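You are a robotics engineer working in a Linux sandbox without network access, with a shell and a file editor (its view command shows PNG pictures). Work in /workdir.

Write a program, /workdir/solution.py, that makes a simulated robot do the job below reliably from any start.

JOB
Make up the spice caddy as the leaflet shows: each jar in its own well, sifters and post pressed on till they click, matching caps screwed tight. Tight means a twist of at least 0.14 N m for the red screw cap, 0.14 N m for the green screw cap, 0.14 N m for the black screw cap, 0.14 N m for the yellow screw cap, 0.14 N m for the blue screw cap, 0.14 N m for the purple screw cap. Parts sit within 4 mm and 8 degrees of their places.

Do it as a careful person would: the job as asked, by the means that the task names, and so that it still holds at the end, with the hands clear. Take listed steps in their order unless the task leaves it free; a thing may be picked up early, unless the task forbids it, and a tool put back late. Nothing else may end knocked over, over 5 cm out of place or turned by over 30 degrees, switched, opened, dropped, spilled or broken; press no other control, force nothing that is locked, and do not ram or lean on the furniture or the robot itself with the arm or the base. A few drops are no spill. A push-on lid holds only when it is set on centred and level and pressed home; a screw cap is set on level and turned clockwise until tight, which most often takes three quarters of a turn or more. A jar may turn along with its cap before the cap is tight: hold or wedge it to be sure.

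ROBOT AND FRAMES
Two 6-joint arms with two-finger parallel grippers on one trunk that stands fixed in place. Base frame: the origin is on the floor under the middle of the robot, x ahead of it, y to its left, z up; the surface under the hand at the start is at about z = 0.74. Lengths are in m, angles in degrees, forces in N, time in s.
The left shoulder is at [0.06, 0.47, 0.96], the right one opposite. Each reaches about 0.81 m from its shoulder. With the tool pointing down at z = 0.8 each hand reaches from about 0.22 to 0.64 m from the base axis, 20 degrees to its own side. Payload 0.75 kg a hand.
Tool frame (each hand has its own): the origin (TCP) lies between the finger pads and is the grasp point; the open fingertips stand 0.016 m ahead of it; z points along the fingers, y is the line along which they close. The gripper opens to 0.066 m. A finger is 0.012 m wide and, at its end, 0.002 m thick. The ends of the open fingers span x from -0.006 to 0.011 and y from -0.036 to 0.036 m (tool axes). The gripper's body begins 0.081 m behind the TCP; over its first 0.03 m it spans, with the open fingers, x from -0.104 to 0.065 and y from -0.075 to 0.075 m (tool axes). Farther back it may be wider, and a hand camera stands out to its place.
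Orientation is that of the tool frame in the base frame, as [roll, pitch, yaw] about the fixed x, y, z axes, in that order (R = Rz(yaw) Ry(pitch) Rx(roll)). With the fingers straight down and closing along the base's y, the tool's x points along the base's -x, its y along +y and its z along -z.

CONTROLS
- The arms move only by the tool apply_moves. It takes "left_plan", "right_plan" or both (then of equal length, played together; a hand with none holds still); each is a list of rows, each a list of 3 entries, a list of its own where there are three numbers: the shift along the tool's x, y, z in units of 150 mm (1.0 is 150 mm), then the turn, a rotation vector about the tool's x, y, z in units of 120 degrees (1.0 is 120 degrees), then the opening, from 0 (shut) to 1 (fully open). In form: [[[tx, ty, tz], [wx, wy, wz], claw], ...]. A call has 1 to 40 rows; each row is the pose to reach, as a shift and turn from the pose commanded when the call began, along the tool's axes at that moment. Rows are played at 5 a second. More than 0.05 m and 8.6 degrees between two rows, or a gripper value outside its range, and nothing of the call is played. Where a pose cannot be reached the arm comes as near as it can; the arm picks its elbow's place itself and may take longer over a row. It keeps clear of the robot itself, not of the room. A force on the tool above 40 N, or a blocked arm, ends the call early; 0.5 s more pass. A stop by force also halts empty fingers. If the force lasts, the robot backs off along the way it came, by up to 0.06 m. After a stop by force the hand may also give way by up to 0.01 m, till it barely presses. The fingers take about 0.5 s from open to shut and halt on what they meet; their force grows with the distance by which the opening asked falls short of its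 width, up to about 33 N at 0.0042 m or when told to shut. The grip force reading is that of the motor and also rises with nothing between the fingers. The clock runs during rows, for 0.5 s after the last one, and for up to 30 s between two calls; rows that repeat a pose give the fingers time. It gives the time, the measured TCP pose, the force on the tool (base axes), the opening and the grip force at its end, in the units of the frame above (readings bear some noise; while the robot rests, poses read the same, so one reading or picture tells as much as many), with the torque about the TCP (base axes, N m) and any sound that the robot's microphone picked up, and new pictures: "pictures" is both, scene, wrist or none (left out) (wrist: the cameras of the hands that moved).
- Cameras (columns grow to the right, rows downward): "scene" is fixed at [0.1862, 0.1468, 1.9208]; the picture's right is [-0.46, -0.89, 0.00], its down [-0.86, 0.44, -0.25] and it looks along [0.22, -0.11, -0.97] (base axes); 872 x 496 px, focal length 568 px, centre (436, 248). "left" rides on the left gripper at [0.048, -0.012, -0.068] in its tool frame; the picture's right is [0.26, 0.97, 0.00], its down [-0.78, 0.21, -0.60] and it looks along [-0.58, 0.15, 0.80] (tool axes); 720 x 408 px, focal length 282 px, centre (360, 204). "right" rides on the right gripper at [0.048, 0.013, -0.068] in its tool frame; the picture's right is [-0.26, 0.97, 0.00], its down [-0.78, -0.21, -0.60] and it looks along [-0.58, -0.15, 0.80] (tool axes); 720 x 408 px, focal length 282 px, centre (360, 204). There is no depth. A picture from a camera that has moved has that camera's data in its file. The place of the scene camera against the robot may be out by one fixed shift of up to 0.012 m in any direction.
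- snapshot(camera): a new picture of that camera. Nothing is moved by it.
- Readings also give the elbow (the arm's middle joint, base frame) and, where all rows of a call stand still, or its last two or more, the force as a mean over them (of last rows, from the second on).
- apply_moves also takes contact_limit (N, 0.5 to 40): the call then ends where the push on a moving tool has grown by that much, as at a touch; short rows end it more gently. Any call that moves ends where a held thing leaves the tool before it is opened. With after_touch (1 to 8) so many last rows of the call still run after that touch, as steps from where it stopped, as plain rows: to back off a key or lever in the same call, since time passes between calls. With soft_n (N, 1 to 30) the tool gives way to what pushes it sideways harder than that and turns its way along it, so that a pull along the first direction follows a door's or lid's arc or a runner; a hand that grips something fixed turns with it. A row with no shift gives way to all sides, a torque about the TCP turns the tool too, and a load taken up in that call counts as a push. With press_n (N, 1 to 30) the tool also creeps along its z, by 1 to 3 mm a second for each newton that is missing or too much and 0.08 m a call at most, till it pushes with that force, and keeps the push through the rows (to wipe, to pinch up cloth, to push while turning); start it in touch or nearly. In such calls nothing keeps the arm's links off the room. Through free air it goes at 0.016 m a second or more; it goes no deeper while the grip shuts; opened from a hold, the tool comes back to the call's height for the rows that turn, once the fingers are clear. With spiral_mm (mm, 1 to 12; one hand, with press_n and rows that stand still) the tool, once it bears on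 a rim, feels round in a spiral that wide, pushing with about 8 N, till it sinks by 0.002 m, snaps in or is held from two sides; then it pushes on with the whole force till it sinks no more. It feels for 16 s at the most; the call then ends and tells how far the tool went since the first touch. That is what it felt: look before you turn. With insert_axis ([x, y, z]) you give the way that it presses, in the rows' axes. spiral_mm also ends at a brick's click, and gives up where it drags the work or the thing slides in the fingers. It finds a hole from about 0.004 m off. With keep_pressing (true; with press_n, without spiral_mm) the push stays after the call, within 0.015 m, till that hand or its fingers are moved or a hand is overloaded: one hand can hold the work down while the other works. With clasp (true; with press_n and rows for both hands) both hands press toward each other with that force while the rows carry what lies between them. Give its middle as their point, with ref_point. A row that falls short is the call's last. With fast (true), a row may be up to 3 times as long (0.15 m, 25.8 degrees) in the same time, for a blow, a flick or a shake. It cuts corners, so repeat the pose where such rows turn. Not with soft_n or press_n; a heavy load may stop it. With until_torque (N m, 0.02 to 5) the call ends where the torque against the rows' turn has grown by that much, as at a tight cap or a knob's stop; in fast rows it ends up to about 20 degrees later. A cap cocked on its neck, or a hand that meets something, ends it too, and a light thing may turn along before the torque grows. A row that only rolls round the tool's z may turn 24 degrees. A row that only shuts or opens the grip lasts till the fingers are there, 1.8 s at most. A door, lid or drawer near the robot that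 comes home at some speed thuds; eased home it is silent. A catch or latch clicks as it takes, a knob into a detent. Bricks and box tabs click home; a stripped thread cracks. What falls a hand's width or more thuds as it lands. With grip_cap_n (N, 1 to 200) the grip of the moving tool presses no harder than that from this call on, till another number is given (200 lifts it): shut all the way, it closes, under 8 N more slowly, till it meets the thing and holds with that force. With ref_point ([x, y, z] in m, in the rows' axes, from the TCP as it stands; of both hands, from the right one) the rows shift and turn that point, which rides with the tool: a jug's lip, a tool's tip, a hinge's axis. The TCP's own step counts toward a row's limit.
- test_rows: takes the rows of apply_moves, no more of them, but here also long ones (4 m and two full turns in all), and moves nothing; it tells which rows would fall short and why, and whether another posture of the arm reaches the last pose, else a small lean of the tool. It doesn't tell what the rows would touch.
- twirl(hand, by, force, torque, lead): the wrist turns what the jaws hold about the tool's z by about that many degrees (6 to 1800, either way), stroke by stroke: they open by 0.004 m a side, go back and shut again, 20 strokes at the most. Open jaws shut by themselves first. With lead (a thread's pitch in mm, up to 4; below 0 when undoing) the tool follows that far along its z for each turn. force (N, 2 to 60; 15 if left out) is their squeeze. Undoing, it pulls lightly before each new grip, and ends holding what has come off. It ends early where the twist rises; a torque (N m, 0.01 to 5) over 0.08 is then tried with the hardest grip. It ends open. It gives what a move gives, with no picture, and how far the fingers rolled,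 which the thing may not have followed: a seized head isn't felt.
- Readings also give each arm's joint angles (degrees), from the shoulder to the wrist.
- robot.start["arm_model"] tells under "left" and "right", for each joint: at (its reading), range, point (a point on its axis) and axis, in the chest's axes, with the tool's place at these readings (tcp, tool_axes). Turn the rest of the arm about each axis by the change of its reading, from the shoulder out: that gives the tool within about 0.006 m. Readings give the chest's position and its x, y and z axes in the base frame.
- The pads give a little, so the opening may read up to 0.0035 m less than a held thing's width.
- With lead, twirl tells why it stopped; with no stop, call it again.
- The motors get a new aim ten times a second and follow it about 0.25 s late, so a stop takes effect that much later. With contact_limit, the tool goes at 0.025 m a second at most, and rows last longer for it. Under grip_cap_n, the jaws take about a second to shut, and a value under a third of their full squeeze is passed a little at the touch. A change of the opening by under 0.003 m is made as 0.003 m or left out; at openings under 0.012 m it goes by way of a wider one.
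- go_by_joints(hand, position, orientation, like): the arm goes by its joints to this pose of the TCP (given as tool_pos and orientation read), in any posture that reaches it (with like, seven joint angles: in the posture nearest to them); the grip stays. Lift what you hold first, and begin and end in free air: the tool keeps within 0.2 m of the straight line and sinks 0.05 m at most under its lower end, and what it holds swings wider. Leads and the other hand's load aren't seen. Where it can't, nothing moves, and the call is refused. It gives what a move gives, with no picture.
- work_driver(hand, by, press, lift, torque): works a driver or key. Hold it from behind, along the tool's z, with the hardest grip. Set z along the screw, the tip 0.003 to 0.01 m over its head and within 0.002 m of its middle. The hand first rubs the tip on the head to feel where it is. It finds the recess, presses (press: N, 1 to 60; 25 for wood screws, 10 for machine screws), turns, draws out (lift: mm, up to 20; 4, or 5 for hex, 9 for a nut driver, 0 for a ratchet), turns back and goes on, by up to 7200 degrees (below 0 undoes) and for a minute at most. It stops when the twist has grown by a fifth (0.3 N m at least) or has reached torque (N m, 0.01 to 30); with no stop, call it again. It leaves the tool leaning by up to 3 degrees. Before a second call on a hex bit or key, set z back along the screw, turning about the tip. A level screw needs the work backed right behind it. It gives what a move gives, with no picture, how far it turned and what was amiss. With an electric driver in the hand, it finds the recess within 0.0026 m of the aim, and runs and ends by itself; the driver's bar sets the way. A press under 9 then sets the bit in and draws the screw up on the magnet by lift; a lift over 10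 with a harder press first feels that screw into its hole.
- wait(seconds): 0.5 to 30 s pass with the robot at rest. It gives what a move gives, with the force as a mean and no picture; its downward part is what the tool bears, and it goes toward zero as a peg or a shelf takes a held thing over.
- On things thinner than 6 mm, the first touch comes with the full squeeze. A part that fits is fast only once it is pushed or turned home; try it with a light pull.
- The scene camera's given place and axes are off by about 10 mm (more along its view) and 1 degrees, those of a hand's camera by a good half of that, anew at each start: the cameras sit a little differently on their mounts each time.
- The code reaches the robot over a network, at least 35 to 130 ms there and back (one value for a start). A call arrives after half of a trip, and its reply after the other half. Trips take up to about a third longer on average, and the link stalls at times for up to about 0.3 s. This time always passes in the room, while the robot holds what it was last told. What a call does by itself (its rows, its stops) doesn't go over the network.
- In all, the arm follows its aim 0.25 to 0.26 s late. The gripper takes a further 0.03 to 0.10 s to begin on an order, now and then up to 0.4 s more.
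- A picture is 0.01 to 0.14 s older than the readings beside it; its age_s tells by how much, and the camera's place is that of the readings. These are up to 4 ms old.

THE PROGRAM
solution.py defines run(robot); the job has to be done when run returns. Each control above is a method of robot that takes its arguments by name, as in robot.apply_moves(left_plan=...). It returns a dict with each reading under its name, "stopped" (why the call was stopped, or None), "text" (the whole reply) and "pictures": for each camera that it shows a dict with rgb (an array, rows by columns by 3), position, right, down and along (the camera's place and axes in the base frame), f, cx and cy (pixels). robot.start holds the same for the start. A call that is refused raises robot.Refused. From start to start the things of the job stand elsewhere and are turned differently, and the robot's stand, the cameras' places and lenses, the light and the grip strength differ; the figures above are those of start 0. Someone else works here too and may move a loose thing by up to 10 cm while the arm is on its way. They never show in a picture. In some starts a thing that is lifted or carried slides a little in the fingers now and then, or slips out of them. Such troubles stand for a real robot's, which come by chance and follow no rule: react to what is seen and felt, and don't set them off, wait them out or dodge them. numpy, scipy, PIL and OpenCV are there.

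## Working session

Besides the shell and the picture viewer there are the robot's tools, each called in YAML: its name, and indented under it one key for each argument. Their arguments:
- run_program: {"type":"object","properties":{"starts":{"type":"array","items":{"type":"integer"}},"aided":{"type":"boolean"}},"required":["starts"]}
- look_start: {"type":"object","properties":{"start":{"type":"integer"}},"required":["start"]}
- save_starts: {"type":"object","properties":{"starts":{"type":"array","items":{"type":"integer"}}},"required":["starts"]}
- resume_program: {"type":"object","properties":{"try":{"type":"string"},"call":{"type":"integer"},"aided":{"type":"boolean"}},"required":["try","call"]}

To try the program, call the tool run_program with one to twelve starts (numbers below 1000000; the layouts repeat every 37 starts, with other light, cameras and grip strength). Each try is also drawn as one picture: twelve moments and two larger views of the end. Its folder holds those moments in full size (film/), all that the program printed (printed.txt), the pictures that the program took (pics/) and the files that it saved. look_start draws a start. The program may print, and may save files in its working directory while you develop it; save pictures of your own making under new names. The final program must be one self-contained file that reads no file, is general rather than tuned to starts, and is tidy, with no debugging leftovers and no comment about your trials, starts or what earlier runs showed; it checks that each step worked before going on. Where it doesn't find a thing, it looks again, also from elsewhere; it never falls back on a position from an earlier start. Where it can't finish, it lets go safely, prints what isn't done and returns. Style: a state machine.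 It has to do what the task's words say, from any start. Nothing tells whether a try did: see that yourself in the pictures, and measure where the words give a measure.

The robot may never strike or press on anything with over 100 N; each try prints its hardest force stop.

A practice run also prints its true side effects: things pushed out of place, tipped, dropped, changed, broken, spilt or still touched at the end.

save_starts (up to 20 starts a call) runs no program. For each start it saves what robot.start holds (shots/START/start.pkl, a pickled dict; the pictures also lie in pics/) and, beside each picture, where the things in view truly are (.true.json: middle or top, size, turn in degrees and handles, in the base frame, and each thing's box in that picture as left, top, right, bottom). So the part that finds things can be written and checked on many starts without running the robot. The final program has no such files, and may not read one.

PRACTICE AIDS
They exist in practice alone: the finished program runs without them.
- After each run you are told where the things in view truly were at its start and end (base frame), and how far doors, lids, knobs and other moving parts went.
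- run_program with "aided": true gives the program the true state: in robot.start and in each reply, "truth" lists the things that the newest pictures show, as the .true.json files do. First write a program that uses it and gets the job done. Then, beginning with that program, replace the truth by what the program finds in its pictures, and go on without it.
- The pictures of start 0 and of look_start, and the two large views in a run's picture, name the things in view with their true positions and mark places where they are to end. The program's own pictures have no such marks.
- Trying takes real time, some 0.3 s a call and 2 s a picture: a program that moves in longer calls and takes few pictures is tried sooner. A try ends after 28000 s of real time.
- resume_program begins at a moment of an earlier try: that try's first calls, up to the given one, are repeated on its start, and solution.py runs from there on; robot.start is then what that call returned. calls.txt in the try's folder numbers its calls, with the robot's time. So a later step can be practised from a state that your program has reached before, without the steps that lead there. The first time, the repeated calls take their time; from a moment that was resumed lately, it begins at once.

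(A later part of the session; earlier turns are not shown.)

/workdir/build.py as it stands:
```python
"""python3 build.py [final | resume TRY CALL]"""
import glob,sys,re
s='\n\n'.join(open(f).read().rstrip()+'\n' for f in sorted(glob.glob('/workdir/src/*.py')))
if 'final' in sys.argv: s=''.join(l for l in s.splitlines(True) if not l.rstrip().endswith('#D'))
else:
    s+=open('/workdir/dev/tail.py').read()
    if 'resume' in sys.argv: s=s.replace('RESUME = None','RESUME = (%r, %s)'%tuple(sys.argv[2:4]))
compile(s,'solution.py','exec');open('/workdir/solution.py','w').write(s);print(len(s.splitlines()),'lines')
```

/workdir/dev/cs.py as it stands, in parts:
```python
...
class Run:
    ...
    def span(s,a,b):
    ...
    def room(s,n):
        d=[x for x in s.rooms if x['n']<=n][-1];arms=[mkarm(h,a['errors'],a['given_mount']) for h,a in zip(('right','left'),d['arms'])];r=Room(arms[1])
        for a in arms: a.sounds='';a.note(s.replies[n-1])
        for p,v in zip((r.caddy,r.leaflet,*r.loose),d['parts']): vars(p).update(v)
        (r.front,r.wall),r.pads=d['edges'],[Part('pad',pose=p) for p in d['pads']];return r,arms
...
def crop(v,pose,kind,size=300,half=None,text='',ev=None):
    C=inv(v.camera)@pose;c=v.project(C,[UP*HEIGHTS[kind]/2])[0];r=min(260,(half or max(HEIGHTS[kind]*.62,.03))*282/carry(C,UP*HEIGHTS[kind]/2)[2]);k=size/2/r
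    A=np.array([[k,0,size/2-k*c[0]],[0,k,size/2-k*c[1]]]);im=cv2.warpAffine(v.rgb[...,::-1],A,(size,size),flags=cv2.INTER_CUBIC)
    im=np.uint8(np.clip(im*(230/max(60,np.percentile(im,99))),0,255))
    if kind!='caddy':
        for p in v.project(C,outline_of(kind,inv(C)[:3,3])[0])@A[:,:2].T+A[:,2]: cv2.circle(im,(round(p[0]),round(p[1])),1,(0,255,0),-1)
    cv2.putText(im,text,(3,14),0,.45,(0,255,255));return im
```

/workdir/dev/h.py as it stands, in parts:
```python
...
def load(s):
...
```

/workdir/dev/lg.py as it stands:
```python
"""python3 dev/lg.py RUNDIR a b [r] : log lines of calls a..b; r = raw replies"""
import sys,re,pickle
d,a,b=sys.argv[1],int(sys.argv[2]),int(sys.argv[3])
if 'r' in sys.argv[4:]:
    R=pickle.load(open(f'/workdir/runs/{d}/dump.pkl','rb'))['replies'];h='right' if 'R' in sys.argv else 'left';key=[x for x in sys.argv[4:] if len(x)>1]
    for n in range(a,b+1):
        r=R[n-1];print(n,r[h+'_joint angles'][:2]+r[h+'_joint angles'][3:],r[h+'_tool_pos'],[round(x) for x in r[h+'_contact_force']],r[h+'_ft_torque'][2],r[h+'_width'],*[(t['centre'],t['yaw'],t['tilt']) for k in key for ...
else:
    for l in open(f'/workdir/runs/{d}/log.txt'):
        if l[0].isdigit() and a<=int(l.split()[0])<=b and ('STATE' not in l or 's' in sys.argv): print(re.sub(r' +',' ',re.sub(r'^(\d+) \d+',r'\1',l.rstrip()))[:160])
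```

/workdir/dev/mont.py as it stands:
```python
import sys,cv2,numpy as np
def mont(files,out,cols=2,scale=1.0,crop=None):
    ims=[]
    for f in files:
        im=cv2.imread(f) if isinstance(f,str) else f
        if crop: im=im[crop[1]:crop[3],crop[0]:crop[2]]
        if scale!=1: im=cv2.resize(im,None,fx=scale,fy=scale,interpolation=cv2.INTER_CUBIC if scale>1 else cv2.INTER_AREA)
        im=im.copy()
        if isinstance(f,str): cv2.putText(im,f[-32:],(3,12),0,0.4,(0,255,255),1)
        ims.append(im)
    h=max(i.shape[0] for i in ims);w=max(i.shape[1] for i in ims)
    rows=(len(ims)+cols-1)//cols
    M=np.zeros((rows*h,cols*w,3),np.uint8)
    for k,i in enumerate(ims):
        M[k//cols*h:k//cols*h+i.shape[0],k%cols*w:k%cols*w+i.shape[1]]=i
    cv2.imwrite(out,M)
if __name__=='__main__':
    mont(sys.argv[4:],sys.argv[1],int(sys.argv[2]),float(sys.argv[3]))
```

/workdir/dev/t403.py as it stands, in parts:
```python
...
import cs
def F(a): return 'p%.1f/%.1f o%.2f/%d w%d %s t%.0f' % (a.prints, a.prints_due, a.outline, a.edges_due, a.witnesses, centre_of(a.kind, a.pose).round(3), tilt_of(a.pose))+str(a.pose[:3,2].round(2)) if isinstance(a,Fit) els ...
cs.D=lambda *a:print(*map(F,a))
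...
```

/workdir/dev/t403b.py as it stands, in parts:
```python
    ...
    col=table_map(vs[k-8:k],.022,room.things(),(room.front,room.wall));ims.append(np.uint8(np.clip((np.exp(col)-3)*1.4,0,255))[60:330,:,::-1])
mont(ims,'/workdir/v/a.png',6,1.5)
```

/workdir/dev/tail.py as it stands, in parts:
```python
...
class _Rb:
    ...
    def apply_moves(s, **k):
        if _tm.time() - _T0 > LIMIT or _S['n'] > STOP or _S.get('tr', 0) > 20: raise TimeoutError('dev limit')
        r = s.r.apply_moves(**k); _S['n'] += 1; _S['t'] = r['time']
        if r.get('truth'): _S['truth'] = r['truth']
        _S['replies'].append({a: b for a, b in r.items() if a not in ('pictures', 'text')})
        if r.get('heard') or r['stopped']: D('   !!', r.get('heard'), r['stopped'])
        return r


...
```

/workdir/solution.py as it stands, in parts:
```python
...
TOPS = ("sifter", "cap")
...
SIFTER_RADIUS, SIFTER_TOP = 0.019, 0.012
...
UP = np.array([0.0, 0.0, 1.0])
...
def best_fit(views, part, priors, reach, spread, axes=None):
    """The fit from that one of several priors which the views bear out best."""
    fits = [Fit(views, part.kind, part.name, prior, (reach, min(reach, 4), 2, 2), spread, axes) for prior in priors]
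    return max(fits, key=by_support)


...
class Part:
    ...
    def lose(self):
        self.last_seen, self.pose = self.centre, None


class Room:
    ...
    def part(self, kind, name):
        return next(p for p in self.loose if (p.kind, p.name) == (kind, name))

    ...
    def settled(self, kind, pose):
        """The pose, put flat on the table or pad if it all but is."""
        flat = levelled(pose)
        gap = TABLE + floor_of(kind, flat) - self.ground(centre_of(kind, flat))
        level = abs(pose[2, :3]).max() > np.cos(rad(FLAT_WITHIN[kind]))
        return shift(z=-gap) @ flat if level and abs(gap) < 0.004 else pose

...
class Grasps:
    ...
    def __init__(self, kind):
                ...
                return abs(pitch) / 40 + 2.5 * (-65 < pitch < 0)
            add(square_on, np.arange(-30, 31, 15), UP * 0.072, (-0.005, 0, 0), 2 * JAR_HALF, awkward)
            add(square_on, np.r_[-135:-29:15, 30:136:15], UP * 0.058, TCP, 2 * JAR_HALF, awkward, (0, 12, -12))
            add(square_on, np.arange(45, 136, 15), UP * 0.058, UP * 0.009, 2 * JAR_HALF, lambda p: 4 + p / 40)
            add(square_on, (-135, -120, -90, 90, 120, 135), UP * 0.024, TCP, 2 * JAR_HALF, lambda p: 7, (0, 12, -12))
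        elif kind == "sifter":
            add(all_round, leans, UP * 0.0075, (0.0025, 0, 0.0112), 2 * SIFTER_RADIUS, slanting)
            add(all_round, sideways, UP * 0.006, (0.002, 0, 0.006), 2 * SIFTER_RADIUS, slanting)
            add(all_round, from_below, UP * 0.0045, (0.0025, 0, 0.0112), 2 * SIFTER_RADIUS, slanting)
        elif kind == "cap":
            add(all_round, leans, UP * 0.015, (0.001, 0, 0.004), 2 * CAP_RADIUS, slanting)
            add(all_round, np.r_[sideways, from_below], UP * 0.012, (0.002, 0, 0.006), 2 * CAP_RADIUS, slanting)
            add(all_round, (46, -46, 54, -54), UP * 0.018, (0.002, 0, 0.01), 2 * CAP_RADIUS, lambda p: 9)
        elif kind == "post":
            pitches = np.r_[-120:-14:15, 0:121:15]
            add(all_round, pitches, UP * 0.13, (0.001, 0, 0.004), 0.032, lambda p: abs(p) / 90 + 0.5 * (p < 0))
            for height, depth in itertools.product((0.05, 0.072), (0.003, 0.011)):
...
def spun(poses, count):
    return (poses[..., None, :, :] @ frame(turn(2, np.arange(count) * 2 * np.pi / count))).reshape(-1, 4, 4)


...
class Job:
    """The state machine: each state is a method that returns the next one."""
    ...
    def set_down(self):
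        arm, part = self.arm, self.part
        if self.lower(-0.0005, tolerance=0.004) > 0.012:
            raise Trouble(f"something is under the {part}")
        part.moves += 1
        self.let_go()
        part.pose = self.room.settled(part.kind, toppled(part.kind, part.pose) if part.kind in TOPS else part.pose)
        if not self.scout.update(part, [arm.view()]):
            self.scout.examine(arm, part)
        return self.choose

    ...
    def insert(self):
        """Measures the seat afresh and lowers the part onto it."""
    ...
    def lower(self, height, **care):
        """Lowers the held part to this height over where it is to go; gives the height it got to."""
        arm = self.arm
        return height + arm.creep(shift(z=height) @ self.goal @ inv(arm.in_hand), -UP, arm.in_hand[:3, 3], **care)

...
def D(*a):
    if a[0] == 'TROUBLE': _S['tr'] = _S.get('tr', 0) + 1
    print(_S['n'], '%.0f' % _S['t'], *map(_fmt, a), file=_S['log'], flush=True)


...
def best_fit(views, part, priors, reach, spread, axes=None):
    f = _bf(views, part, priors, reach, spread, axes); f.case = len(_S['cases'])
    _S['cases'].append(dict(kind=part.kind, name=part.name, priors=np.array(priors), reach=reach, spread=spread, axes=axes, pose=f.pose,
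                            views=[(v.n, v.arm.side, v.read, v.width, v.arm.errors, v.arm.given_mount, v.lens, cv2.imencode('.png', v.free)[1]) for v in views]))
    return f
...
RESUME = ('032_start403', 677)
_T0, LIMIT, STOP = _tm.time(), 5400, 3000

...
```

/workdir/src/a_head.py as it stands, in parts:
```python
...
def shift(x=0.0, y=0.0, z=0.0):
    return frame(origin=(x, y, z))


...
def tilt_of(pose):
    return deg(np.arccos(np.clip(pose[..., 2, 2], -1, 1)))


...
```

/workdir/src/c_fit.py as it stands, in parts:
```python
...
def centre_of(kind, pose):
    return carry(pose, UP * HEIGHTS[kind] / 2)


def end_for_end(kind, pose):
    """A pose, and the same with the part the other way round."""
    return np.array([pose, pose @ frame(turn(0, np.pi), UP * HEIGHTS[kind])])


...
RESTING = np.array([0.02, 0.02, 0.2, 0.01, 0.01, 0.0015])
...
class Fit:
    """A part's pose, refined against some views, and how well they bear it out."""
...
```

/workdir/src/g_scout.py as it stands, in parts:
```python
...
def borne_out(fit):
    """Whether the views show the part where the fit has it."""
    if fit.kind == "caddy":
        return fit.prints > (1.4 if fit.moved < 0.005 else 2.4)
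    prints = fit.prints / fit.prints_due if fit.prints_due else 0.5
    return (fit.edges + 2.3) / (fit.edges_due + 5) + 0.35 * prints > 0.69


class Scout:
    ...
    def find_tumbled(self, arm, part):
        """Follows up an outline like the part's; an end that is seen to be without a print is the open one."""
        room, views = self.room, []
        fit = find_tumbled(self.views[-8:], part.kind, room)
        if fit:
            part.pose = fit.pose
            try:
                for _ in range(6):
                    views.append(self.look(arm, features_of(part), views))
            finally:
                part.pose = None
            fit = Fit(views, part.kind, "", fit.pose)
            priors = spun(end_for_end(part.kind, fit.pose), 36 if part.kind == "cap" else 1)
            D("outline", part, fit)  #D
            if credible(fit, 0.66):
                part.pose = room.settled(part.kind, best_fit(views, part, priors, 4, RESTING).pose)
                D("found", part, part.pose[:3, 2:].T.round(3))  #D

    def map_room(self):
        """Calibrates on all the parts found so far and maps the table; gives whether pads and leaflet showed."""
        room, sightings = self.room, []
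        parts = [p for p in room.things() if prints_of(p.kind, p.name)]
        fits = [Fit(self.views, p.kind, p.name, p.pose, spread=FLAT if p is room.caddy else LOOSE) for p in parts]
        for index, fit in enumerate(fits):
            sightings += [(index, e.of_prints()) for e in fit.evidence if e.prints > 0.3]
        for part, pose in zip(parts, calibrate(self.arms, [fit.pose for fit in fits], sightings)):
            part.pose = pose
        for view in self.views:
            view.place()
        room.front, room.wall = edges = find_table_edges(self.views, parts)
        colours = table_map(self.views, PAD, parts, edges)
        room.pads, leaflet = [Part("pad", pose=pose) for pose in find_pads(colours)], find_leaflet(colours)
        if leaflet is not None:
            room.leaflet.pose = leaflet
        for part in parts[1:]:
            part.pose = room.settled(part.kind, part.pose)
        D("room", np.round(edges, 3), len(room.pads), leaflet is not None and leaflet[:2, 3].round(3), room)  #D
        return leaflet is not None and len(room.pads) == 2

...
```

```bash
cd /workdir; grep -E "HOOK|TROUBLE|found|outline|plans|screwed|END" runs/034_start403/log.txt | cut -c1-170
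```

```text
697 1013 outline mustard sifter p0.0/0.0 o0.86/262 w6 [0.6078 0.2268 0.7597] t89.8 err[0 1 1] tt90 #-1
697 1013 found mustard sifter [[ 0.88  -0.475  0.   ]
697 1013 plans mustard sifter [(20.8, 'left', 105, False)]
725 1045 plans mustard sifter [(11.4, 'left', 70, False)]
751 1076 plans mustard sifter [(0.0, 'left', 0, True)]
786 1118 HOOK flip pepper sifter
786 1118 plans pepper sifter [(31.0, 'right', -126, False)]
840 1179 TROUBLE pepper sifter the pepper sifter is not where it was 
862 1215 outline pepper sifter p0.0/0.0 o0.81/178 w6 [ 0.3101 -0.051   0.7479] t6.3 err[0 0 2] tt180 #-1
862 1215 found pepper sifter [[-0.    -0.    -1.   ]
862 1215 plans pepper sifter [(38.8, 'right', 141, False), (35.7, 'left', -126, False)]
862 1215 plans thyme cap [(5.4, 'right', 10, False), (5.3, 'left', -30, False)]
889 1261 plans thyme sifter [(4.3, 'right', 0, False)]
916 1291 plans thyme sifter [(0.1, 'left', 0, True)]
954 1334 plans paprika sifter [(4.4, 'right', 0, False)]
978 1365 plans paprika sifter [(0.1, 'left', 0, True)]
1014 1407 plans pepper sifter [(34.1, 'right', -134, False), (35.8, 'left', -126, False)]
1049 1455 TROUBLE pepper sifter the pepper sifter is not where it was 
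1072 1498 outline pepper sifter p0.0/0.0 o0.78/184 w6 [0.2794 0.0434 0.748 ] t1.5 err[ 0 -1  2] tt180 #-1
1072 1498 found pepper sifter [[-0.    -0.    -1.   ]
1072 1498 plans pepper sifter [(31.6, 'right', -126, False), (40.1, 'left', -141, False)]
1119 1555 TROUBLE pepper sifter the pepper sifter is not where it was 
1141 1588 outline pepper sifter p0.0/0.0 o0.76/172 w6 [ 0.2687 -0.0197  0.7476] t3.8 err[-16  19 -13] tt89 #-1
1141 1588 found pepper sifter [[ 0.    -0.    -1.   ]
1141 1588 plans pepper sifter [(31.3, 'right', -126, False), (32.8, 'left', -126, False)]
1156 1607 TROUBLE pepper sifter the fingers did not get round the pepper sifter 
1160 1611 plans pepper sifter [(33.7, 'right', -126, False)]
1195 1653 TROUBLE pepper sifter the pepper sifter is not where it was 
1217 1685 outline pepper sifter p0.0/0.0 o0.76/186 w6 [ 0.2837 -0.1051  0.7477] t1.8 err[1 0 2] tt180 #-1
1217 1685 found pepper sifter [[ 0.     0.    -1.   ]
1217 1685 plans pepper sifter [(34.4, 'right', -134, False), (30.4, 'left', -126, False)]
1255 1731 plans pepper sifter [(8.9, 'left', 46, False)]
1284 1768 HOOK forget pepper sifter
1292 1784 found pepper sifter p4.0/4.0 o0.81/149 w4 [0.4668 0.4593 0.7566] t1.0 err[0 0 1] tt0 #-1
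1292 1784 plans pepper sifter [(0.0, 'left', 0, True)]
1330 1830 HOOK flip thyme cap
1330 1830 plans thyme cap [(29.5, 'left', -126, False)]
1355 1863 HOOK forget thyme cap
1375 1898 outline thyme cap p0.0/0.0 o0.80/321 w6 [0.4056 0.4364 0.7732] t89.8 err[0 0 0] tt90 #-1
1375 1898 found thyme cap [[ 1.    -0.015  0.006]
1375 1898 HOOK flip onion cap
1375 1898 plans onion cap [(29.2, 'right', -120, False)]
1400 1932 plans onion cap [(12.3, 'right', -62, False), (10.8, 'left', -62, False)]
1427 1971 HOOK forget onion cap
1447 2009 outline onion cap p0.0/0.0 o0.44/259 w1 [0.5083 0.4229 0.7608] t0.8 err[102 -13 -12] tt90 #-1
1467 2041 outline onion cap p0.0/0.0 o0.66/262 w4 [0.5083 0.423  0.7628] t1.5 err[102 -13 -10] tt90 #-1
1487 2072 outline onion cap p0.0/0.0 o0.67/249 w6 [0.5082 0.4227 0.7631] t1.9 err[102 -13 -10] tt90 #-1
1487 2072 found onion cap [[ 0.     0.    -1.   ]
1487 2072 HOOK flip salt cap
1487 2072 plans salt cap [(29.9, 'right', -120, False)]
1516 2109 HOOK forget salt cap
1537 2146 outline salt cap p0.0/0.0 o0.82/351 w6 [ 0.2873 -0.0384  0.7627] t89.5 err[0 0 0] tt90 #-1
1537 2146 found salt cap [[ 0.711 -0.703  0.009]
1537 2146 HOOK flip mustard cap
1537 2146 plans mustard cap [(30.3, 'right', -120, False)]
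1564 2183 plans mustard cap [(11.6, 'right', 46, False), (17.9, 'left', -90, False)]
1564 2183 plans salt cap [(14.9, 'right', 62, False), (15.0, 'left', 75, False)]
1588 2220 plans salt cap [(0.3, 'left', 10, True)]
1678 2340  screwed salt cap aside 1.6 high -5.5 tilt 1.6
1678 2340 plans mustard cap [(9.1, 'right', 46, False), (17.9, 'left', -90, False)]
1704 2374 plans mustard cap [(9.3, 'right', 46, False), (21.2, 'left', -90, False)]
1727 2403 HOOK forget mustard cap
1747 2438 outline mustard cap p0.0/0.0 o0.93/246 w6 [ 0.2861 -0.041   0.7525] t0.9 err[0 0 0] tt180 #-1
1747 2438 found mustard cap [[ 0.     0.    -1.   ]
1747 2438 HOOK flip pepper cap
1747 2438 plans pepper cap [(35.2, 'right', -134, False)]
1781 2484 TROUBLE pepper cap the pepper cap is not where it was 
1804 2526 outline pepper cap p0.0/0.0 o0.82/337 w6 [0.2752 0.0396 0.7628] t90.5 err[0 0 0] tt90 #-1
1804 2526 found pepper cap [[-0.131  0.991  0.006]
1804 2526 plans pepper cap [(16.5, 'right', -75, False), (9.7, 'left', -39, False)]
1804 2526 plans mustard cap [(37.2, 'right', -126, False), (35.8, 'left', 134, False)]
1829 2566 plans mustard cap [(7.7, 'left', 39, False)]
1866 2622 plans mustard cap [(0.0, 'left', 0, True)]
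1947 2727  screwed mustard cap aside 0.6 high -5.8 tilt 0.1
1947 2727 HOOK flip paprika cap
1947 2727 plans paprika cap [(34.2, 'right', -134, False)]
1984 2771 TROUBLE paprika cap the paprika cap is not where it was 
2006 2806 outline paprika cap p0.0/0.0 o0.80/294 w6 [ 0.2873 -0.0441  0.7629] t89.3 err[0 0 0] tt90 #-1
2006 2806 found paprika cap [[ 0.995 -0.103  0.013]
2006 2806 HOOK forget paprika cap
2026 2839 outline paprika cap p0.0/0.0 o0.79/351 w6 [ 0.2874 -0.0441  0.7629] t90.7 err[0 0 0] tt90 #-1
2026 2839 found paprika cap [[ 0.995 -0.1    0.012]
2026 2839 plans onion cap [(29.4, 'left', -126, False)]
2053 2876 plans onion cap [(9.3, 'left', 54, False)]
2089 2927 plans onion cap [(0.0, 'left', 0, True)]
2174 3042  screwed onion cap aside 0.9 high -5.4 tilt 0.3
2174 3042 plans thyme cap [(6.2, 'left', 39, False)]
2204 3086 plans thyme cap [(0.0, 'left', 0, True)]
2284 3190  screwed thyme cap aside 1.1 high -6.7 tilt 2.1
2284 3190 plans paprika cap [(8.9, 'right', 39, False), (11.7, 'left', -70, False)]
2316 3234 plans paprika cap [(0.2, 'left', 10, True)]
2389 3338  screwed paprika cap aside 1.6 high -5.0 tilt 3.5
2389 3338 plans pepper cap [(14.7, 'right', -75, False), (12.0, 'left', 46, False)]
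2416 3376 HOOK forget pepper cap
2436 3408 outline pepper cap p0.0/0.0 o0.55/285 w6 [0.4654 0.3991 0.7639] t3.1 err[-1  0  1] tt180 #-1
2456 3444 outline pepper cap p0.0/0.0 o0.53/273 w4 [0.4651 0.3993 0.7637] t3.2 err[-1  0  1] tt180 #-1
2476 3477 outline pepper cap p0.0/0.0 o0.54/260 w4 [0.4651 0.3989 0.7632] t1.4 err[-1  0  0] tt180 #-1
2496 3510 outline pepper cap p0.0/0.0 o0.58/252 w5 [0.4653 0.3992 0.7635] t1.7 err[-1  0  0] tt180 #-1
2516 3544 outline pepper cap p0.0/0.0 o0.66/275 w5 [0.4652 0.399  0.7638] t0.6 err[-1  0  1] tt180 #-1
2536 3578 outline pepper cap p0.0/0.0 o0.60/262 w5 [0.4653 0.3991 0.7637] t1.9 err[-1  0  1] tt180 #-1
2556 3612 outline pepper cap p0.0/0.0 o0.57/273 w5 [0.4653 0.3992 0.7633] t0.7 err[-1  0  0] tt180 #-1
2576 3643 outline pepper cap p0.0/0.0 o0.65/299 w5 [0.4654 0.399  0.7637] t0.2 err[-1  0  1] tt180 #-1
2597 3685 outline pepper cap p0.0/0.0 o0.58/281 w4 [0.4653 0.3996 0.7632] t1.0 err[-1  1  0] tt180 #-1
2641 3778 outline pepper cap p0.0/0.0 o0.54/283 w4 [0.4654 0.399  0.7635] t1.1 err[-1  0  0] tt180 #-1
2661 3810 outline pepper cap p0.0/0.0 o0.63/275 w6 [0.4652 0.3991 0.7637] t1.2 err[-1  0  1] tt180 #-1
2682 3849 outline pepper cap p0.0/0.0 o0.36/258 w2 [0.465  0.3987 0.7589] t7.8 err[-1  0 -4] tt180 #-1
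2701 3876 outline pepper cap p0.0/0.0 o0.64/273 w5 [0.4651 0.3991 0.7639] t1.7 err[-1  0  1] tt180 #-1
2721 3914 outline pepper cap p0.0/0.0 o0.47/282 w3 [0.4651 0.3994 0.7621] t1.7 err[-1  0 -1] tt180 #-1
2860 4297 TROUBLE pepper cap the pepper cap is nowhere to be seen 
2883 4345 outline pepper cap p0.0/0.0 o0.60/268 w4 [0.4652 0.3991 0.7638] t0.6 err[-1  0  1] tt180 #-1
2903 4383 outline pepper cap p0.0/0.0 o0.37/276 w1 [0.465  0.3988 0.7624] t6.2 err[-1  0 -1] tt180 #-1
2924 4418 outline pepper cap p0.0/0.0 o0.46/279 w1 [0.4651 0.3992 0.7609] t2.6 err[-1  0 -2] tt180 #-1
2944 4453 outline pepper cap p0.0/0.0 o0.59/286 w5 [0.4653 0.3992 0.7636] t1.2 err[-1  0  1] tt180 #-1
2965 4489 outline pepper cap p0.0/0.0 o0.51/269 w2 [0.4652 0.3992 0.7631] t1.1 err[-1  0  0] tt180 #-1
2985 4522 outline pepper cap p0.0/0.0 o0.43/286 w1 [0.4655 0.3993 0.763 ] t1.8 err[-1  0  0] tt180 #-1
3001 4548 END real 3028 cpu 465 rss 315
```

```bash
cd /workdir; for r in "786 841" "1014 1050" "1072 1160" "1160 1196" "1217 1256" "1747 1782" "1947 1985"; do echo "-- $r"; python3 dev/lg.py 034_start403 $r | grep -v "blob\|STATE" | cut -c1-170 | grep -v "o0.00" | head -14; done
```

```text
-- 786 841
786 HOOK flip pepper sifter
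786 plans pepper sifter [(31.0, 'right', -126, False)]
791 update pepper sifter p0.0/0.0 o0.78/100 w2 [ 0.4378 -0.3195 0.7554] t178.2 err[ 2 -1 -1] tt0 #28 moved [-0.1 -1. -0.6]
808 creep 21.9/2.1 11.0/2.9 6.2/1.3 3.2/1.1 1.6/3.3 1.6/2.2 1.6/2.2 1.6/1.9 1.8/1.8 1.9/1.9 1.8/2.2 1.8/1.9 1.4/2.4 -0.8/4.0 -0.7/3.6 -3.1/5.4 [-0. 1. 19.]
817 creep 1.0/4.1 0.3/3.7 -0.8/3.6 -0.8/2.4 -1.2/2.2 -1.7/1.8 -2.2/1.8 -2.5/1.5 -2.6/1.2 [-2. -3. 20.]
818 grip 0.0365
820 hold pepper sifter p0.0/0.0 o0.79/38 w1 [ 0.4305 -0.3165 0.7687] t177.1 err[2 1 0] tt2 #29 slid [ 0. 1. -1.3 1.9 0.4 0.4] 0.0365
822 hold pepper sifter p0.0/0.0 o0.79/28 w1 [ 0.2825 -0.0404 0.7717] t90.0 err[-2 0 -5] tt90 #31 slid [ 0.4 -0.6 0.3 -2. -0.2 4.7] 0.0365
824 hold pepper sifter p0.0/0.0 o0.76/28 w1 [ 0.2824 -0.0395 0.7777] t89.1 err[-2 -1 -6] tt90 #33 slid [ 0.2 0.5 0.2 -0.4 -0.1 0.7] 0.0365
827 creep 7.7/1.8 4.2/1.7 0.9/0.7 [-5. -6. 2.]
832 update pepper sifter p0.0/0.0 o0.10/52 w0 [ 0.2867 -0.0355 0.7583] t88.5 err[-23 16 12] tt180 #36 moved [ 0.6 5. -0.6]
836 update pepper sifter p0.0/0.0 o0.12/77 w0 [ 0.2855 -0.0378 0.7584] t90.7 err[-25 13 12] tt180 #38 moved [-0.6 1.7 -0.2]
838 update pepper sifter p0.0/0.0 o0.21/131 w0 [ 0.2863 -0.0388 0.7553] t90.0 err[-24 12 9] tt180 #40 moved [ 0.2 1.2 -3.5]
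840 update pepper sifter p0.0/0.0 o0.18/170 w0 [ 0.286 -0.0372 0.7563] t89.7 err[-24 14 10] tt180 #42 moved [-0.1 2.9 -2.5]
-- 1014 1050
1014 plans pepper sifter [(34.1, 'right', -134, False), (35.8, 'left', -126, False)]
1019 update pepper sifter p0.0/0.0 o0.74/99 w2 [ 0.3094 -0.0507 0.7455] t178.8 err[-1 0 0] tt180 #76 moved [-0.7 0.4 -0.5]
1026 creep 19.7/0.4 8.3/1.3 3.6/0.8 3.1/0.9 3.1/0.9 3.0/0.8 [ 2. -3. 8.]
1028 grip 0.0367
1030 hold pepper sifter p0.0/0.0 o0.81/38 w1 [ 0.308 -0.0491 0.7672] t178.6 err[-1 1 -2] tt180 #77 slid [ 0.6 2. -0.9 -0.7 -0.1 4.5] 0.0367
1033 hold pepper sifter p0.0/0.0 o0.84/38 w1 [0.2858 0.0189 0.7839] t91.2 err[ 0 0 -2] tt92 #79 slid [ 0.6 -0.9 -0.6 0.1 0. -0. ] 0.0367
1036 creep 10.2/1.2 3.8/0.6 0.2/0.6 [ 1. -2. 2.]
1041 update pepper sifter p0.0/0.0 o0.16/51 w0 [0.2864 0.0186 0.759 ] t90.9 err[ 7 -25 13] tt180 #82 moved [ 1.3 -0.7 0.9]
1045 update pepper sifter p0.0/0.0 o0.12/99 w0 [0.2849 0.018 0.7567] t90.5 err[ 6 -26 11] tt180 #84 moved [-0.8 -1.5 -1.5]
1047 update pepper sifter p0.0/0.0 o0.12/138 w0 [0.2863 0.0188 0.7576] t88.6 err[ 7 -25 12] tt180 #86 moved [ 0.7 -0.6 -0.8]
1049 update pepper sifter p0.0/0.0 o0.14/178 w0 [0.2861 0.0187 0.7584] t89.3 err[ 7 -25 12] tt180 #88 moved [ 0.4 -0.7 0.1]
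1049 TROUBLE pepper sifter the pepper sifter is not where it was
-- 1072 1160
1072 outline pepper sifter p0.0/0.0 o0.78/184 w6 [0.2794 0.0434 0.748 ] t1.5 err[ 0 -1 2] tt180 #-1
1072 found pepper sifter [[-0. -0. -1. ]
1072 plans pepper sifter [(31.6, 'right', -126, False), (40.1, 'left', -141, False)]
1077 update pepper sifter p0.0/0.0 o0.70/102 w2 [0.2794 0.0444 0.745 ] t177.8 err[ 0 0 -1] tt180 #91 moved [ 0.1 1.2 -1. ]
1094 creep 19.6/0.7 7.4/1.4 3.8/0.9 2.5/2.6 2.3/2.7 2.3/2.9 2.4/3.0 2.3/2.8 2.5/2.6 2.3/2.7 2.5/2.4 2.5/2.3 2.5/2.4 2.6/2.5 2.2/2.5 2.6/2.1 [3. 1. 6.]
1096 grip 0.0365
1098 hold pepper sifter p0.0/0.0 o0.77/38 w1 [0.2764 0.0393 0.7646] t176.8 err[ 0 -2 0] tt179 #93 slid [ 0.3 0.4 -1.1 3.1 0.3 -1.5] 0.0365
1101 hold pepper sifter p0.0/0.0 o0.79/38 w1 [ 0.2776 -0.0378 0.7786] t92.8 err[ 1 0 -2] tt92 #95 slid [ 0.1 -2.9 0.7 -1.2 -0.5 3.5] 0.0365
1103 hold pepper sifter p0.0/0.0 o0.74/38 w1 [ 0.283 -0.0394 0.7818] t90.1 err[ 0 1 -3] tt90 #97 slid [ 0.1 0.1 0.2 -0.2 -0.1 0.4] 0.0365
1106 creep 9.0/3.9 3.0/2.9 -0.7/1.1 [-1. 0. 1.]
1111 update pepper sifter p0.0/0.0 o0.16/50 w0 [ 0.283 -0.0398 0.758 ] t91.7 err[-2 -1 -3] tt89 #99 moved [-2.5 -0.6 -0.7]
1115 update pepper sifter p0.0/0.0 o0.19/93 w0 [ 0.287 -0.0399 0.7593] t91.9 err[ 2 -1 -2] tt89 #101 moved [ 1.4 -0.8 0.6]
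1117 update pepper sifter p0.0/0.0 o0.17/132 w0 [ 0.287 -0.04 0.7595] t91.9 err[ 2 -1 -2] tt89 #103 moved [ 1.3 -0.9 0.8]
1119 update pepper sifter p0.0/0.0 o0.15/174 w0 [ 0.2872 -0.0401 0.7582] t91.0 err[ 2 -1 -3] tt89 #105 moved [ 1.7 -0.9 -0.6]
-- 1160 1196
1160 plans pepper sifter [(33.7, 'right', -126, False)]
1164 update pepper sifter p0.0/0.0 o0.68/100 w2 [ 0.2688 -0.0199 0.7454] t177.0 err[-16 19 -16] tt89 #109 moved [0.5 0.1 0.1]
1171 creep 21.3/0.9 8.9/1.3 4.0/0.6 3.9/0.4 3.7/0.6 3.7/0.6 [ 4. -3. 9.]
1173 grip 0.0367
1175 hold pepper sifter p0.0/0.0 o0.79/37 w1 [ 0.2717 -0.0202 0.7693] t178.6 err[ 3 -2 0] tt180 #112 slid [ 1.6 -2. -2.3 1.5 0.5 0.2] 0.0367
1177 hold pepper sifter p0.0/0.0 o0.74/37 w1 [ 0.2842 -0.0846 0.7779] t90.4 err[ 0 -2 -2] tt90 #114 slid [-0.8 -0.9 1.4 -2.1 -0.3 5.2] 0.0367
1179 hold pepper sifter p0.0/0.0 o0.79/42 w1 [ 0.2856 -0.0806 0.7808] t88.0 err[ 1 -2 -4] tt89 #117 slid [-0.1 1.6 0.7 -1. -0.1 1.9] 0.0367
1182 creep 9.6/0.5 4.6/0.5 0.7/0.7 [0. 2. 2.]
1187 update pepper sifter p0.0/0.0 o0.15/51 w0 [ 0.2874 -0.0819 0.7559] t91.3 err[ 4 23 10] tt180 #119 moved [ 1.7 -0.5 -2. ]
1191 update pepper sifter p0.0/0.0 o0.15/93 w0 [ 0.2871 -0.0793 0.7565] t90.1 err[ 4 26 11] tt180 #121 moved [ 1.2 2.1 -1.5]
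1193 update pepper sifter p0.0/0.0 o0.15/129 w0 [ 0.288 -0.0787 0.759 ] t90.7 err[ 5 26 13] tt180 #123 moved [2.1 2.6 1. ]
1195 update pepper sifter p0.0/0.0 o0.13/180 w0 [ 0.2862 -0.0797 0.7586] t88.7 err[ 3 25 13] tt180 #125 moved [0.5 1.7 0.4]
1195 TROUBLE pepper sifter the pepper sifter is not where it was
-- 1217 1256
1217 outline pepper sifter p0.0/0.0 o0.76/186 w6 [ 0.2837 -0.1051 0.7477] t1.8 err[1 0 2] tt180 #-1
1217 found pepper sifter [[ 0. 0. -1. ]
1217 plans pepper sifter [(34.4, 'right', -134, False), (30.4, 'left', -126, False)]
1222 update pepper sifter p0.0/0.0 o0.80/102 w2 [ 0.2837 -0.1065 0.7455] t179.0 err[ 1 -2 0] tt180 #128 moved [ 0.1 -1.4 -0.5]
1238 creep 21.4/3.8 12.1/4.3 7.1/2.1 4.4/1.9 3.7/1.9 3.6/1.8 3.1/1.9 2.9/1.7 2.6/1.4 1.4/2.4 1.0/2.6 0.9/2.7 1.1/2.6 1.1/2.4 1.0/2.4 [ 4. -5. 4.]
1239 grip 0.0365
1241 hold pepper sifter p0.0/0.0 o0.62/34 w1 [ 0.2811 -0.1 0.7655] t176.3 err[0 4 0] tt179 #129 slid [ 0. 2.5 1.2 2.1 -0.5 -3.3] 0.0365
1244 hold pepper sifter p0.0/0.0 o0.71/37 w1 [0.4827 0.4095 0.7907] t92.6 err[-1 2 -2] tt93 #134 slid [-1.8 -3.1 -1.5 -2.8 1.1 7.6] 0.0365
1246 hold pepper sifter p0.0/0.0 o0.75/39 w1 [0.4856 0.4128 0.7937] t90.1 err[-1 2 -3] tt91 #136 slid [-0.2 -0.2 -0.3 -0.2 0.2 0.5] 0.0365
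1250 creep 14.5/3.8 6.3/3.0 1.8/2.2 -1.0/1.2 [-10. 1. 2.]
1255 update pepper sifter p0.0/0.0 o0.76/51 w1 [0.4857 0.4156 0.7681] t90.1 err[-1 1 -1] tt90 #138 moved [ 0.7 -3.5 -0.8]
1255 plans pepper sifter [(8.9, 'left', 46, False)]
-- 1747 1782
1747 outline mustard cap p0.0/0.0 o0.93/246 w6 [ 0.2861 -0.041 0.7525] t0.9 err[0 0 0] tt180 #-1
1747 found mustard cap [[ 0. 0. -1. ]
1747 HOOK flip pepper cap
1747 plans pepper cap [(35.2, 'right', -134, False)]
1751 update pepper cap p0.0/0.0 o0.77/111 w2 [ 0.6804 -0.3221 0.7533] t179.0 err[1 1 0] tt0 #233 moved [0.1 0. 0.3]
1759 creep 32.1/2.9 17.3/2.0 9.0/1.4 5.1/1.6 4.0/1.5 2.9/0.7 0.9/2.1 0.4/1.3 [-8. -4. 2.]
1760 grip 0.0445
1762 hold pepper cap p0.0/0.0 o0.88/36 w1 [ 0.6799 -0.3214 0.7758] t179.8 err[1 2 1] tt0 #234 slid [ 0.3 0.1 -0.7 -1. 0.4 -0.4] 0.0445
1764 hold pepper cap p0.0/0.0 o0.82/25 w1 [0.2882 0.038 0.7882] t87.6 err[ 1 -1 0] tt94 #237 slid [-0.1 3. 0.5 -0.6 -0.1 2.2] 0.0442
1768 creep 9.6/3.6 3.5/2.8 2.2/2.4 0.8/1.7 [-1. -4. 3.]
1773 update pepper cap p0.0/0.0 o0.31/59 w0 [0.2906 0.0417 0.7614] t87.0 err[16 2 -2] tt90 #239 moved [ 2.2 1.9 -2.8]
1777 update pepper cap p0.0/0.0 o0.33/91 w0 [0.2872 0.0414 0.7652] t86.0 err[12 1 2] tt90 #241 moved [-1.5 1.6 0.8]
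1779 update pepper cap p0.0/0.0 o0.23/149 w0 [0.2875 0.0413 0.7647] t87.2 err[12 1 2] tt90 #243 moved [-0.8 1.6 0.5]
1781 update pepper cap p0.0/0.0 o0.29/215 w0 [0.287 0.041 0.7652] t88.5 err[12 1 2] tt90 #245 moved [-0.7 1.3 1.3]
-- 1947 1985
1947 update mustard cap p2.0/2.0 o0.81/88 w2 [0.456 0.2394 0.8465] t0.1 err[0 0 0] tt0 #276 moved [-0. -0.1 -0.5]
1947 screwed mustard cap aside 0.6 high -5.8 tilt 0.1
1947 HOOK flip paprika cap
1947 plans paprika cap [(34.2, 'right', -134, False)]
1952 update paprika cap p0.0/0.0 o0.70/116 w2 [ 0.6006 -0.3822 0.7536] t178.2 err[2 1 1] tt0 #277 moved [0. 0.4 0.6]
1960 creep 29.6/3.0 12.6/4.7 7.3/1.2 2.8/1.6 2.2/1.7 2.0/1.4 -1.2/1.8 -1.7/0.3 [-1. 0. 1.]
1961 grip 0.0445
1963 hold paprika cap p0.0/0.0 o0.88/36 w1 [ 0.6016 -0.3827 0.7766] t179.5 err[2 1 1] tt0 #278 slid [ 0.8 0.4 -1.2 0.5 0.5 -1.6] 0.0445
1965 hold paprika cap p0.0/0.0 o0.80/36 w1 [ 0.2911 -0.0619 0.7893] t91.0 err[0 0 0] tt89 #280 slid [ 0.2 0. -0.3 0.1 0.1 -0.1] 0.0445
1971 creep 15.1/2.9 6.6/1.7 1.2/2.1 1.2/1.5 1.1/1.4 0.7/1.1 [-0. -2. 9.]
1976 update paprika cap p0.0/0.0 o0.26/58 w0 [ 0.2854 -0.0624 0.7647] t89.2 err[ -2 -18 2] tt90 #283 moved [-0.3 0.2 1.9]
1980 update paprika cap p0.0/0.0 o0.38/102 w0 [ 0.2852 -0.0622 0.762 ] t91.6 err[ -2 -18 -1] tt90 #285 moved [-0.5 -1.8 -0.2]
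1982 update paprika cap p0.0/0.0 o0.37/159 w0 [ 0.2844 -0.0621 0.7637] t88.0 err[ -3 -18 1] tt90 #287 moved [-1.3 -0.8 0.6]
1984 update paprika cap p0.0/0.0 o0.37/210 w0 [ 0.2843 -0.0621 0.7638] t88.4 err[ -3 -18 1] tt90 #289 moved [-1.4 -0.9 0.9]
```

```bash
cd /workdir/dev; cat > t407.py <<'E'
from cs import *
def F(a): return 'o%.2f/%d w%d %s t%.0f' % (a.outline, a.edges_due, a.witnesses, centre_of(a.kind, a.pose).round(4), tilt_of(a.pose))
r=Run('034_start403');r.replies=pickle.load(open('/workdir/runs/032_start403/dump.pkl','rb'))['replies'][:677]+r.replies
print(r.num[:5],r.num[-3:]);r.num=r.num+(677 if r.num.max()<2500 else 0)
ims=[]
for n,c in((1447,(.5082,.4227,.763)),(2436,(.4657,.399,.763)),(2682,(.4657,.399,.763)),(1747,(.2861,-.041,.753))):
    vs=r.span(n-12,n)[-6:];P=shift(*c)@shift(z=-.013)
    print(n,len(vs),*[F(Fit(vs,'cap','',p,re,RESTING)) for p in end_for_end('cap',P) for re in((5,3,2),(2,2))],sep='\n  ')
    for v in vs: ims.append(crop(v,end_for_end('cap',P)[1],'cap',240,.035))
mont(ims,'/workdir/v/a.png',6)
E
python3 t407.py
```

```text
[734 736 738 740 742] [3081 3083 3085]
1447
  6
  o0.51/258 w3 [0.5083 0.423  0.7619] t1
  o0.66/257 w4 [0.508  0.4227 0.7635] t1
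  o0.54/269 w2 [0.5081 0.4229 0.7622] t179
  o0.63/271 w4 [0.508  0.4227 0.7634] t179
2436
  6
  o0.58/285 w5 [0.4653 0.399  0.7638] t2
  o0.62/285 w5 [0.4653 0.3989 0.7636] t1
  o0.60/301 w5 [0.4653 0.399  0.7639] t178
  o0.60/299 w5 [0.4653 0.399  0.7639] t179
2682
  6
  o0.39/258 w0 [0.4649 0.3987 0.7619] t1
  o0.56/261 w4 [0.4651 0.3988 0.763 ] t1
  o0.40/274 w1 [0.4651 0.3989 0.7624] t179
  o0.53/275 w4 [0.4652 0.399  0.7632] t180
1747
  6
  o0.94/247 w6 [ 0.2861 -0.041   0.7525] t1
  o0.94/246 w6 [ 0.2861 -0.041   0.7526] t1
  o0.92/258 w6 [ 0.2861 -0.041   0.7527] t179
  o0.94/256 w6 [ 0.2861 -0.041   0.7527] t179
```

View /workdir/v/a.png

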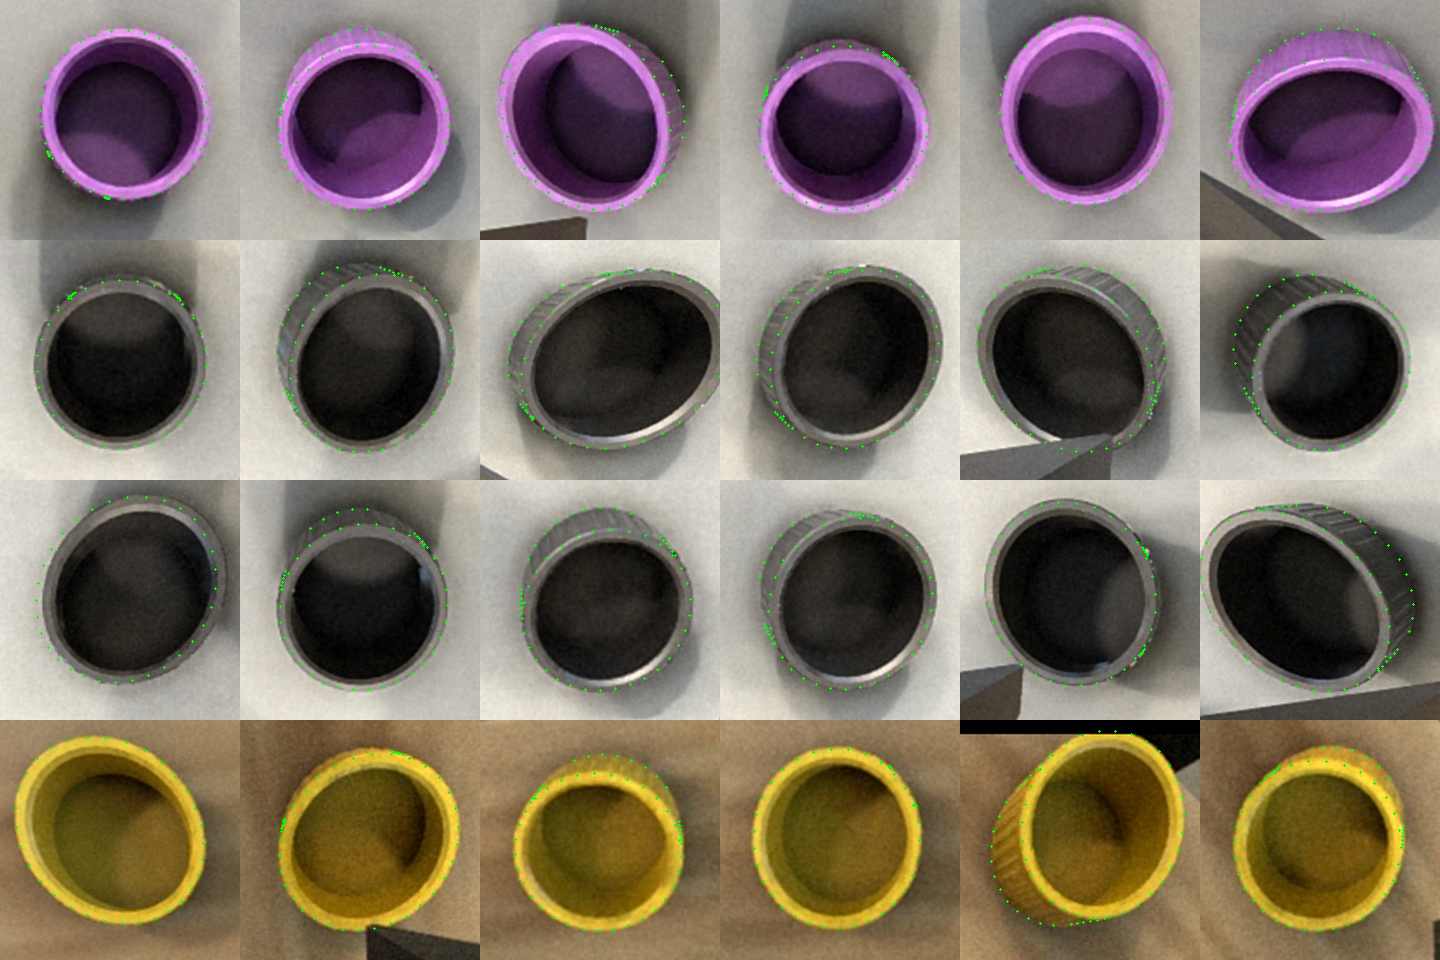

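```bash
cd /workdir; cat > /tmp/e1.py <<'E'
import sys; sys.path.insert(0,'/workdir')
from dev.ed import *
cut('g','''            fit = Fit(views, part.kind, "", fit.pose)''','    def map_room','''            priors = spun(end_for_end(part.kind, fit.pose), 36 if part.kind == "cap" else 1)
            fit = best_fit(views, part, priors, 3, RESTING)
            D("outline", part, fit)  #D
            if fit.witnesses > 1 and borne_out(fit):
                part.pose = room.settled(part.kind, fit.pose)

''')
sub('f','from_below, UP * 0.0045, (0.0025, 0, 0.0112), 2 * SIFTER_RADIUS, slanting)','from_below, UP * 0.004, (0.0025, 0, 0.0112), 2 * SIFTER_RADIUS, lambda p: 25)')
sub('h','''        if self.lower(-0.0005, tolerance=0.004) > 0.012:
''','''        on_edge = part.kind in TOPS and tilt_of(self.goal) > 60
        if self.lower(-0.006 if on_edge else -0.0005, tolerance=0.004) > 0.012:
''')
E
python3 /tmp/e1.py; sed -n '/def find_tumbled/,/def map_room/p' src/g_scout.py; cat > dev/tumble.py <<'E'

# practice hook: turn parts over, then forget them
TUMBLE = {('sifter', 'PEPPER'): 2, ('sifter', 'THYME'): 2, ('sifter', 'PAPRIKA'): 2, ('cap', 'PEPPER'): 2, ('cap', 'SALT'): 2}
BLIND, AGAIN = {}, {}
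_ev = evidence_of
def evidence_of(view, kind, name, pose, reach):
    if (kind, name) in BLIND: return _ev(view, kind, '', pose, min(reach, 6))
    return _ev(view, kind, name, pose, reach)
_plan = Job.plan
def plan(s):
    p = s.part; k = p.kind, p.name
    if k in TUMBLE:
        BLIND[k] = TUMBLE.pop(k); p.pose = end_for_end(p.kind, p.pose)[1]; D('HOOK flip', p)
    elif k in BLIND and tilt_of(p.pose) < (20 if BLIND[k] == 2 else 110):
        del BLIND[k]; p.lose(); p.moves, p.failures = 0, 1; p.last_seen = p.last_seen + (.03, -.04, .15); D('HOOK forget', p)
        return s.choose
    return _plan(s)
Job.plan = plan
_search = Job.search
def search(s):
    if BLIND.pop((s.part.kind, s.part.name), 0): D('HOOK forget', s.part)
    return _search(s)
Job.search = search
_ch = Job.choose
def choose(s):
    if not TUMBLE and not BLIND and s.room.part('cap', 'PEPPER').done and s.room.part('cap', 'SALT').done: return s.finish
    for p in s.room.loose[12:]:
        if p.name not in ('PEPPER', 'SALT'): p.failures = 9
    return _ch(s)
Job.choose = choose
E
python3 build.py resume 032_start403 677; cat dev/tumble.py >> solution.py; sed -i "s/_S.get('tr', 0) > 20/_S.get('tr', 0) > 30/; s/5400, 3000/5400, 2300/" solution.py
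```

```text
    def find_tumbled(self, arm, part):
        """Follows up an outline like the part's; an end that is seen to be without a print is the open one."""
        room, views = self.room, []
        fit = find_tumbled(self.views[-8:], part.kind, room)
        if fit:
            part.pose = fit.pose
            try:
                for _ in range(6):
                    views.append(self.look(arm, features_of(part), views))
            finally:
                part.pose = None
            priors = spun(end_for_end(part.kind, fit.pose), 36 if part.kind == "cap" else 1)
            fit = best_fit(views, part, priors, 3, RESTING)
            D("outline", part, fit)  #D
            if fit.witnesses > 1 and borne_out(fit):
                part.pose = room.settled(part.kind, fit.pose)

    def map_room(self):
2612 lines
```

resume_program:
  try: "032_start403"
  call: 677
  aided: true

```text
start 403: the program ran to its end; ended at 2669 s after 1210 calls; force stops 0; side effects: none; picture: runs/035_start403/film.png
truly, at the start (base frame, m): spice caddy middle [0.529, 0.056, 0.769], turned -80.0 degrees; square paprika jar middle [0.358, 0.365, 0.802], turned 9.0 degrees; square thyme jar middle [0.47, 0.641, 0.762], turned -98.0 degrees; square pepper jar middle [0.361, 0.613, 0.792], turned 154.0 degrees; square mustard jar middle [0.532, 0.476, 0.802], turned -96.0 degrees; square salt jar middle [0.467, 0.235, 0.762], turned 10.0 degrees; square onion jar middle [0.31, 0.226, 0.792], turned -171.0 degrees; sifter middle [0.327, 0.147, 0.746], turned -49.0 degrees; red screw cap middle [0.599, -0.383, 0.753], turned 38.0 degrees; sifter middle [0.303, -0.24, 0.756], turned -120.0 degrees; green screw cap middle [0.342, -0.131, 0.763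], turned 121.0 degrees; sifter middle [0.436, -0.319, 0.756], turned 58.0 degrees; black screw cap middle [0.679, -0.323, 0.753], turned -179.0 degrees; sifter middle [0.524, -0.409, 0.746], turned 151.0 degrees; yellow screw cap middle [0.498, -0.315, 0.763], turned -89.0 degrees; sifter middle [0.293, 0.022, 0.746], turned 80.0 degrees
truly, at the end (base frame, m): spice caddy middle [0.423, 0.153, 0.769], turned -82.0 degrees; square paprika jar middle [0.365, 0.226, 0.802], turned -82.0 degrees; square thyme jar middle [0.378, 0.146, 0.802], turned 8.0 degrees; square pepper jar middle [0.389, 0.068, 0.802], turned 96.0 degrees; square mustard jar middle [0.457, 0.239, 0.802], turned -172.0 degrees; square salt jar middle [0.468, 0.16, 0.802], turned -174.0 degrees; square onion jar middle [0.479, 0.082, 0.802], turned -172.0 degrees; red screw cap middle [0.599, -0.383, 0.753], turned 38.0 degrees; sifter middle [0.457, 0.239, 0.851], turned -141.0 degrees; green screw cap middle [0.386, 0.38, 0.763], turned -20.0 degrees; black screw cap middle [0.389, 0.068, 0.847], turned 170.0 degrees; sifter middle [0.365, 0.226, 0.851], turned -7.0 degrees; yellow screw cap middle [0.498, -0.315, 0.763], turned -89.0 degrees; sifter middle [0.479, 0.082, 0.851], turned 53.0 degrees; blue screw cap middle [0.468, 0.16, 0.847], turned 34.0 degrees; sifter middle [0.378, 0.146, 0.851], turned -171.0 degrees
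Not done: the onion cap (an earlier step is open)
Not done: the mustard cap (an earlier step is open)
Not done: the thyme cap (an earlier step is open)
Not done: the paprika cap (an earlier step is open)
Not done: the post (an earlier step is open)
```

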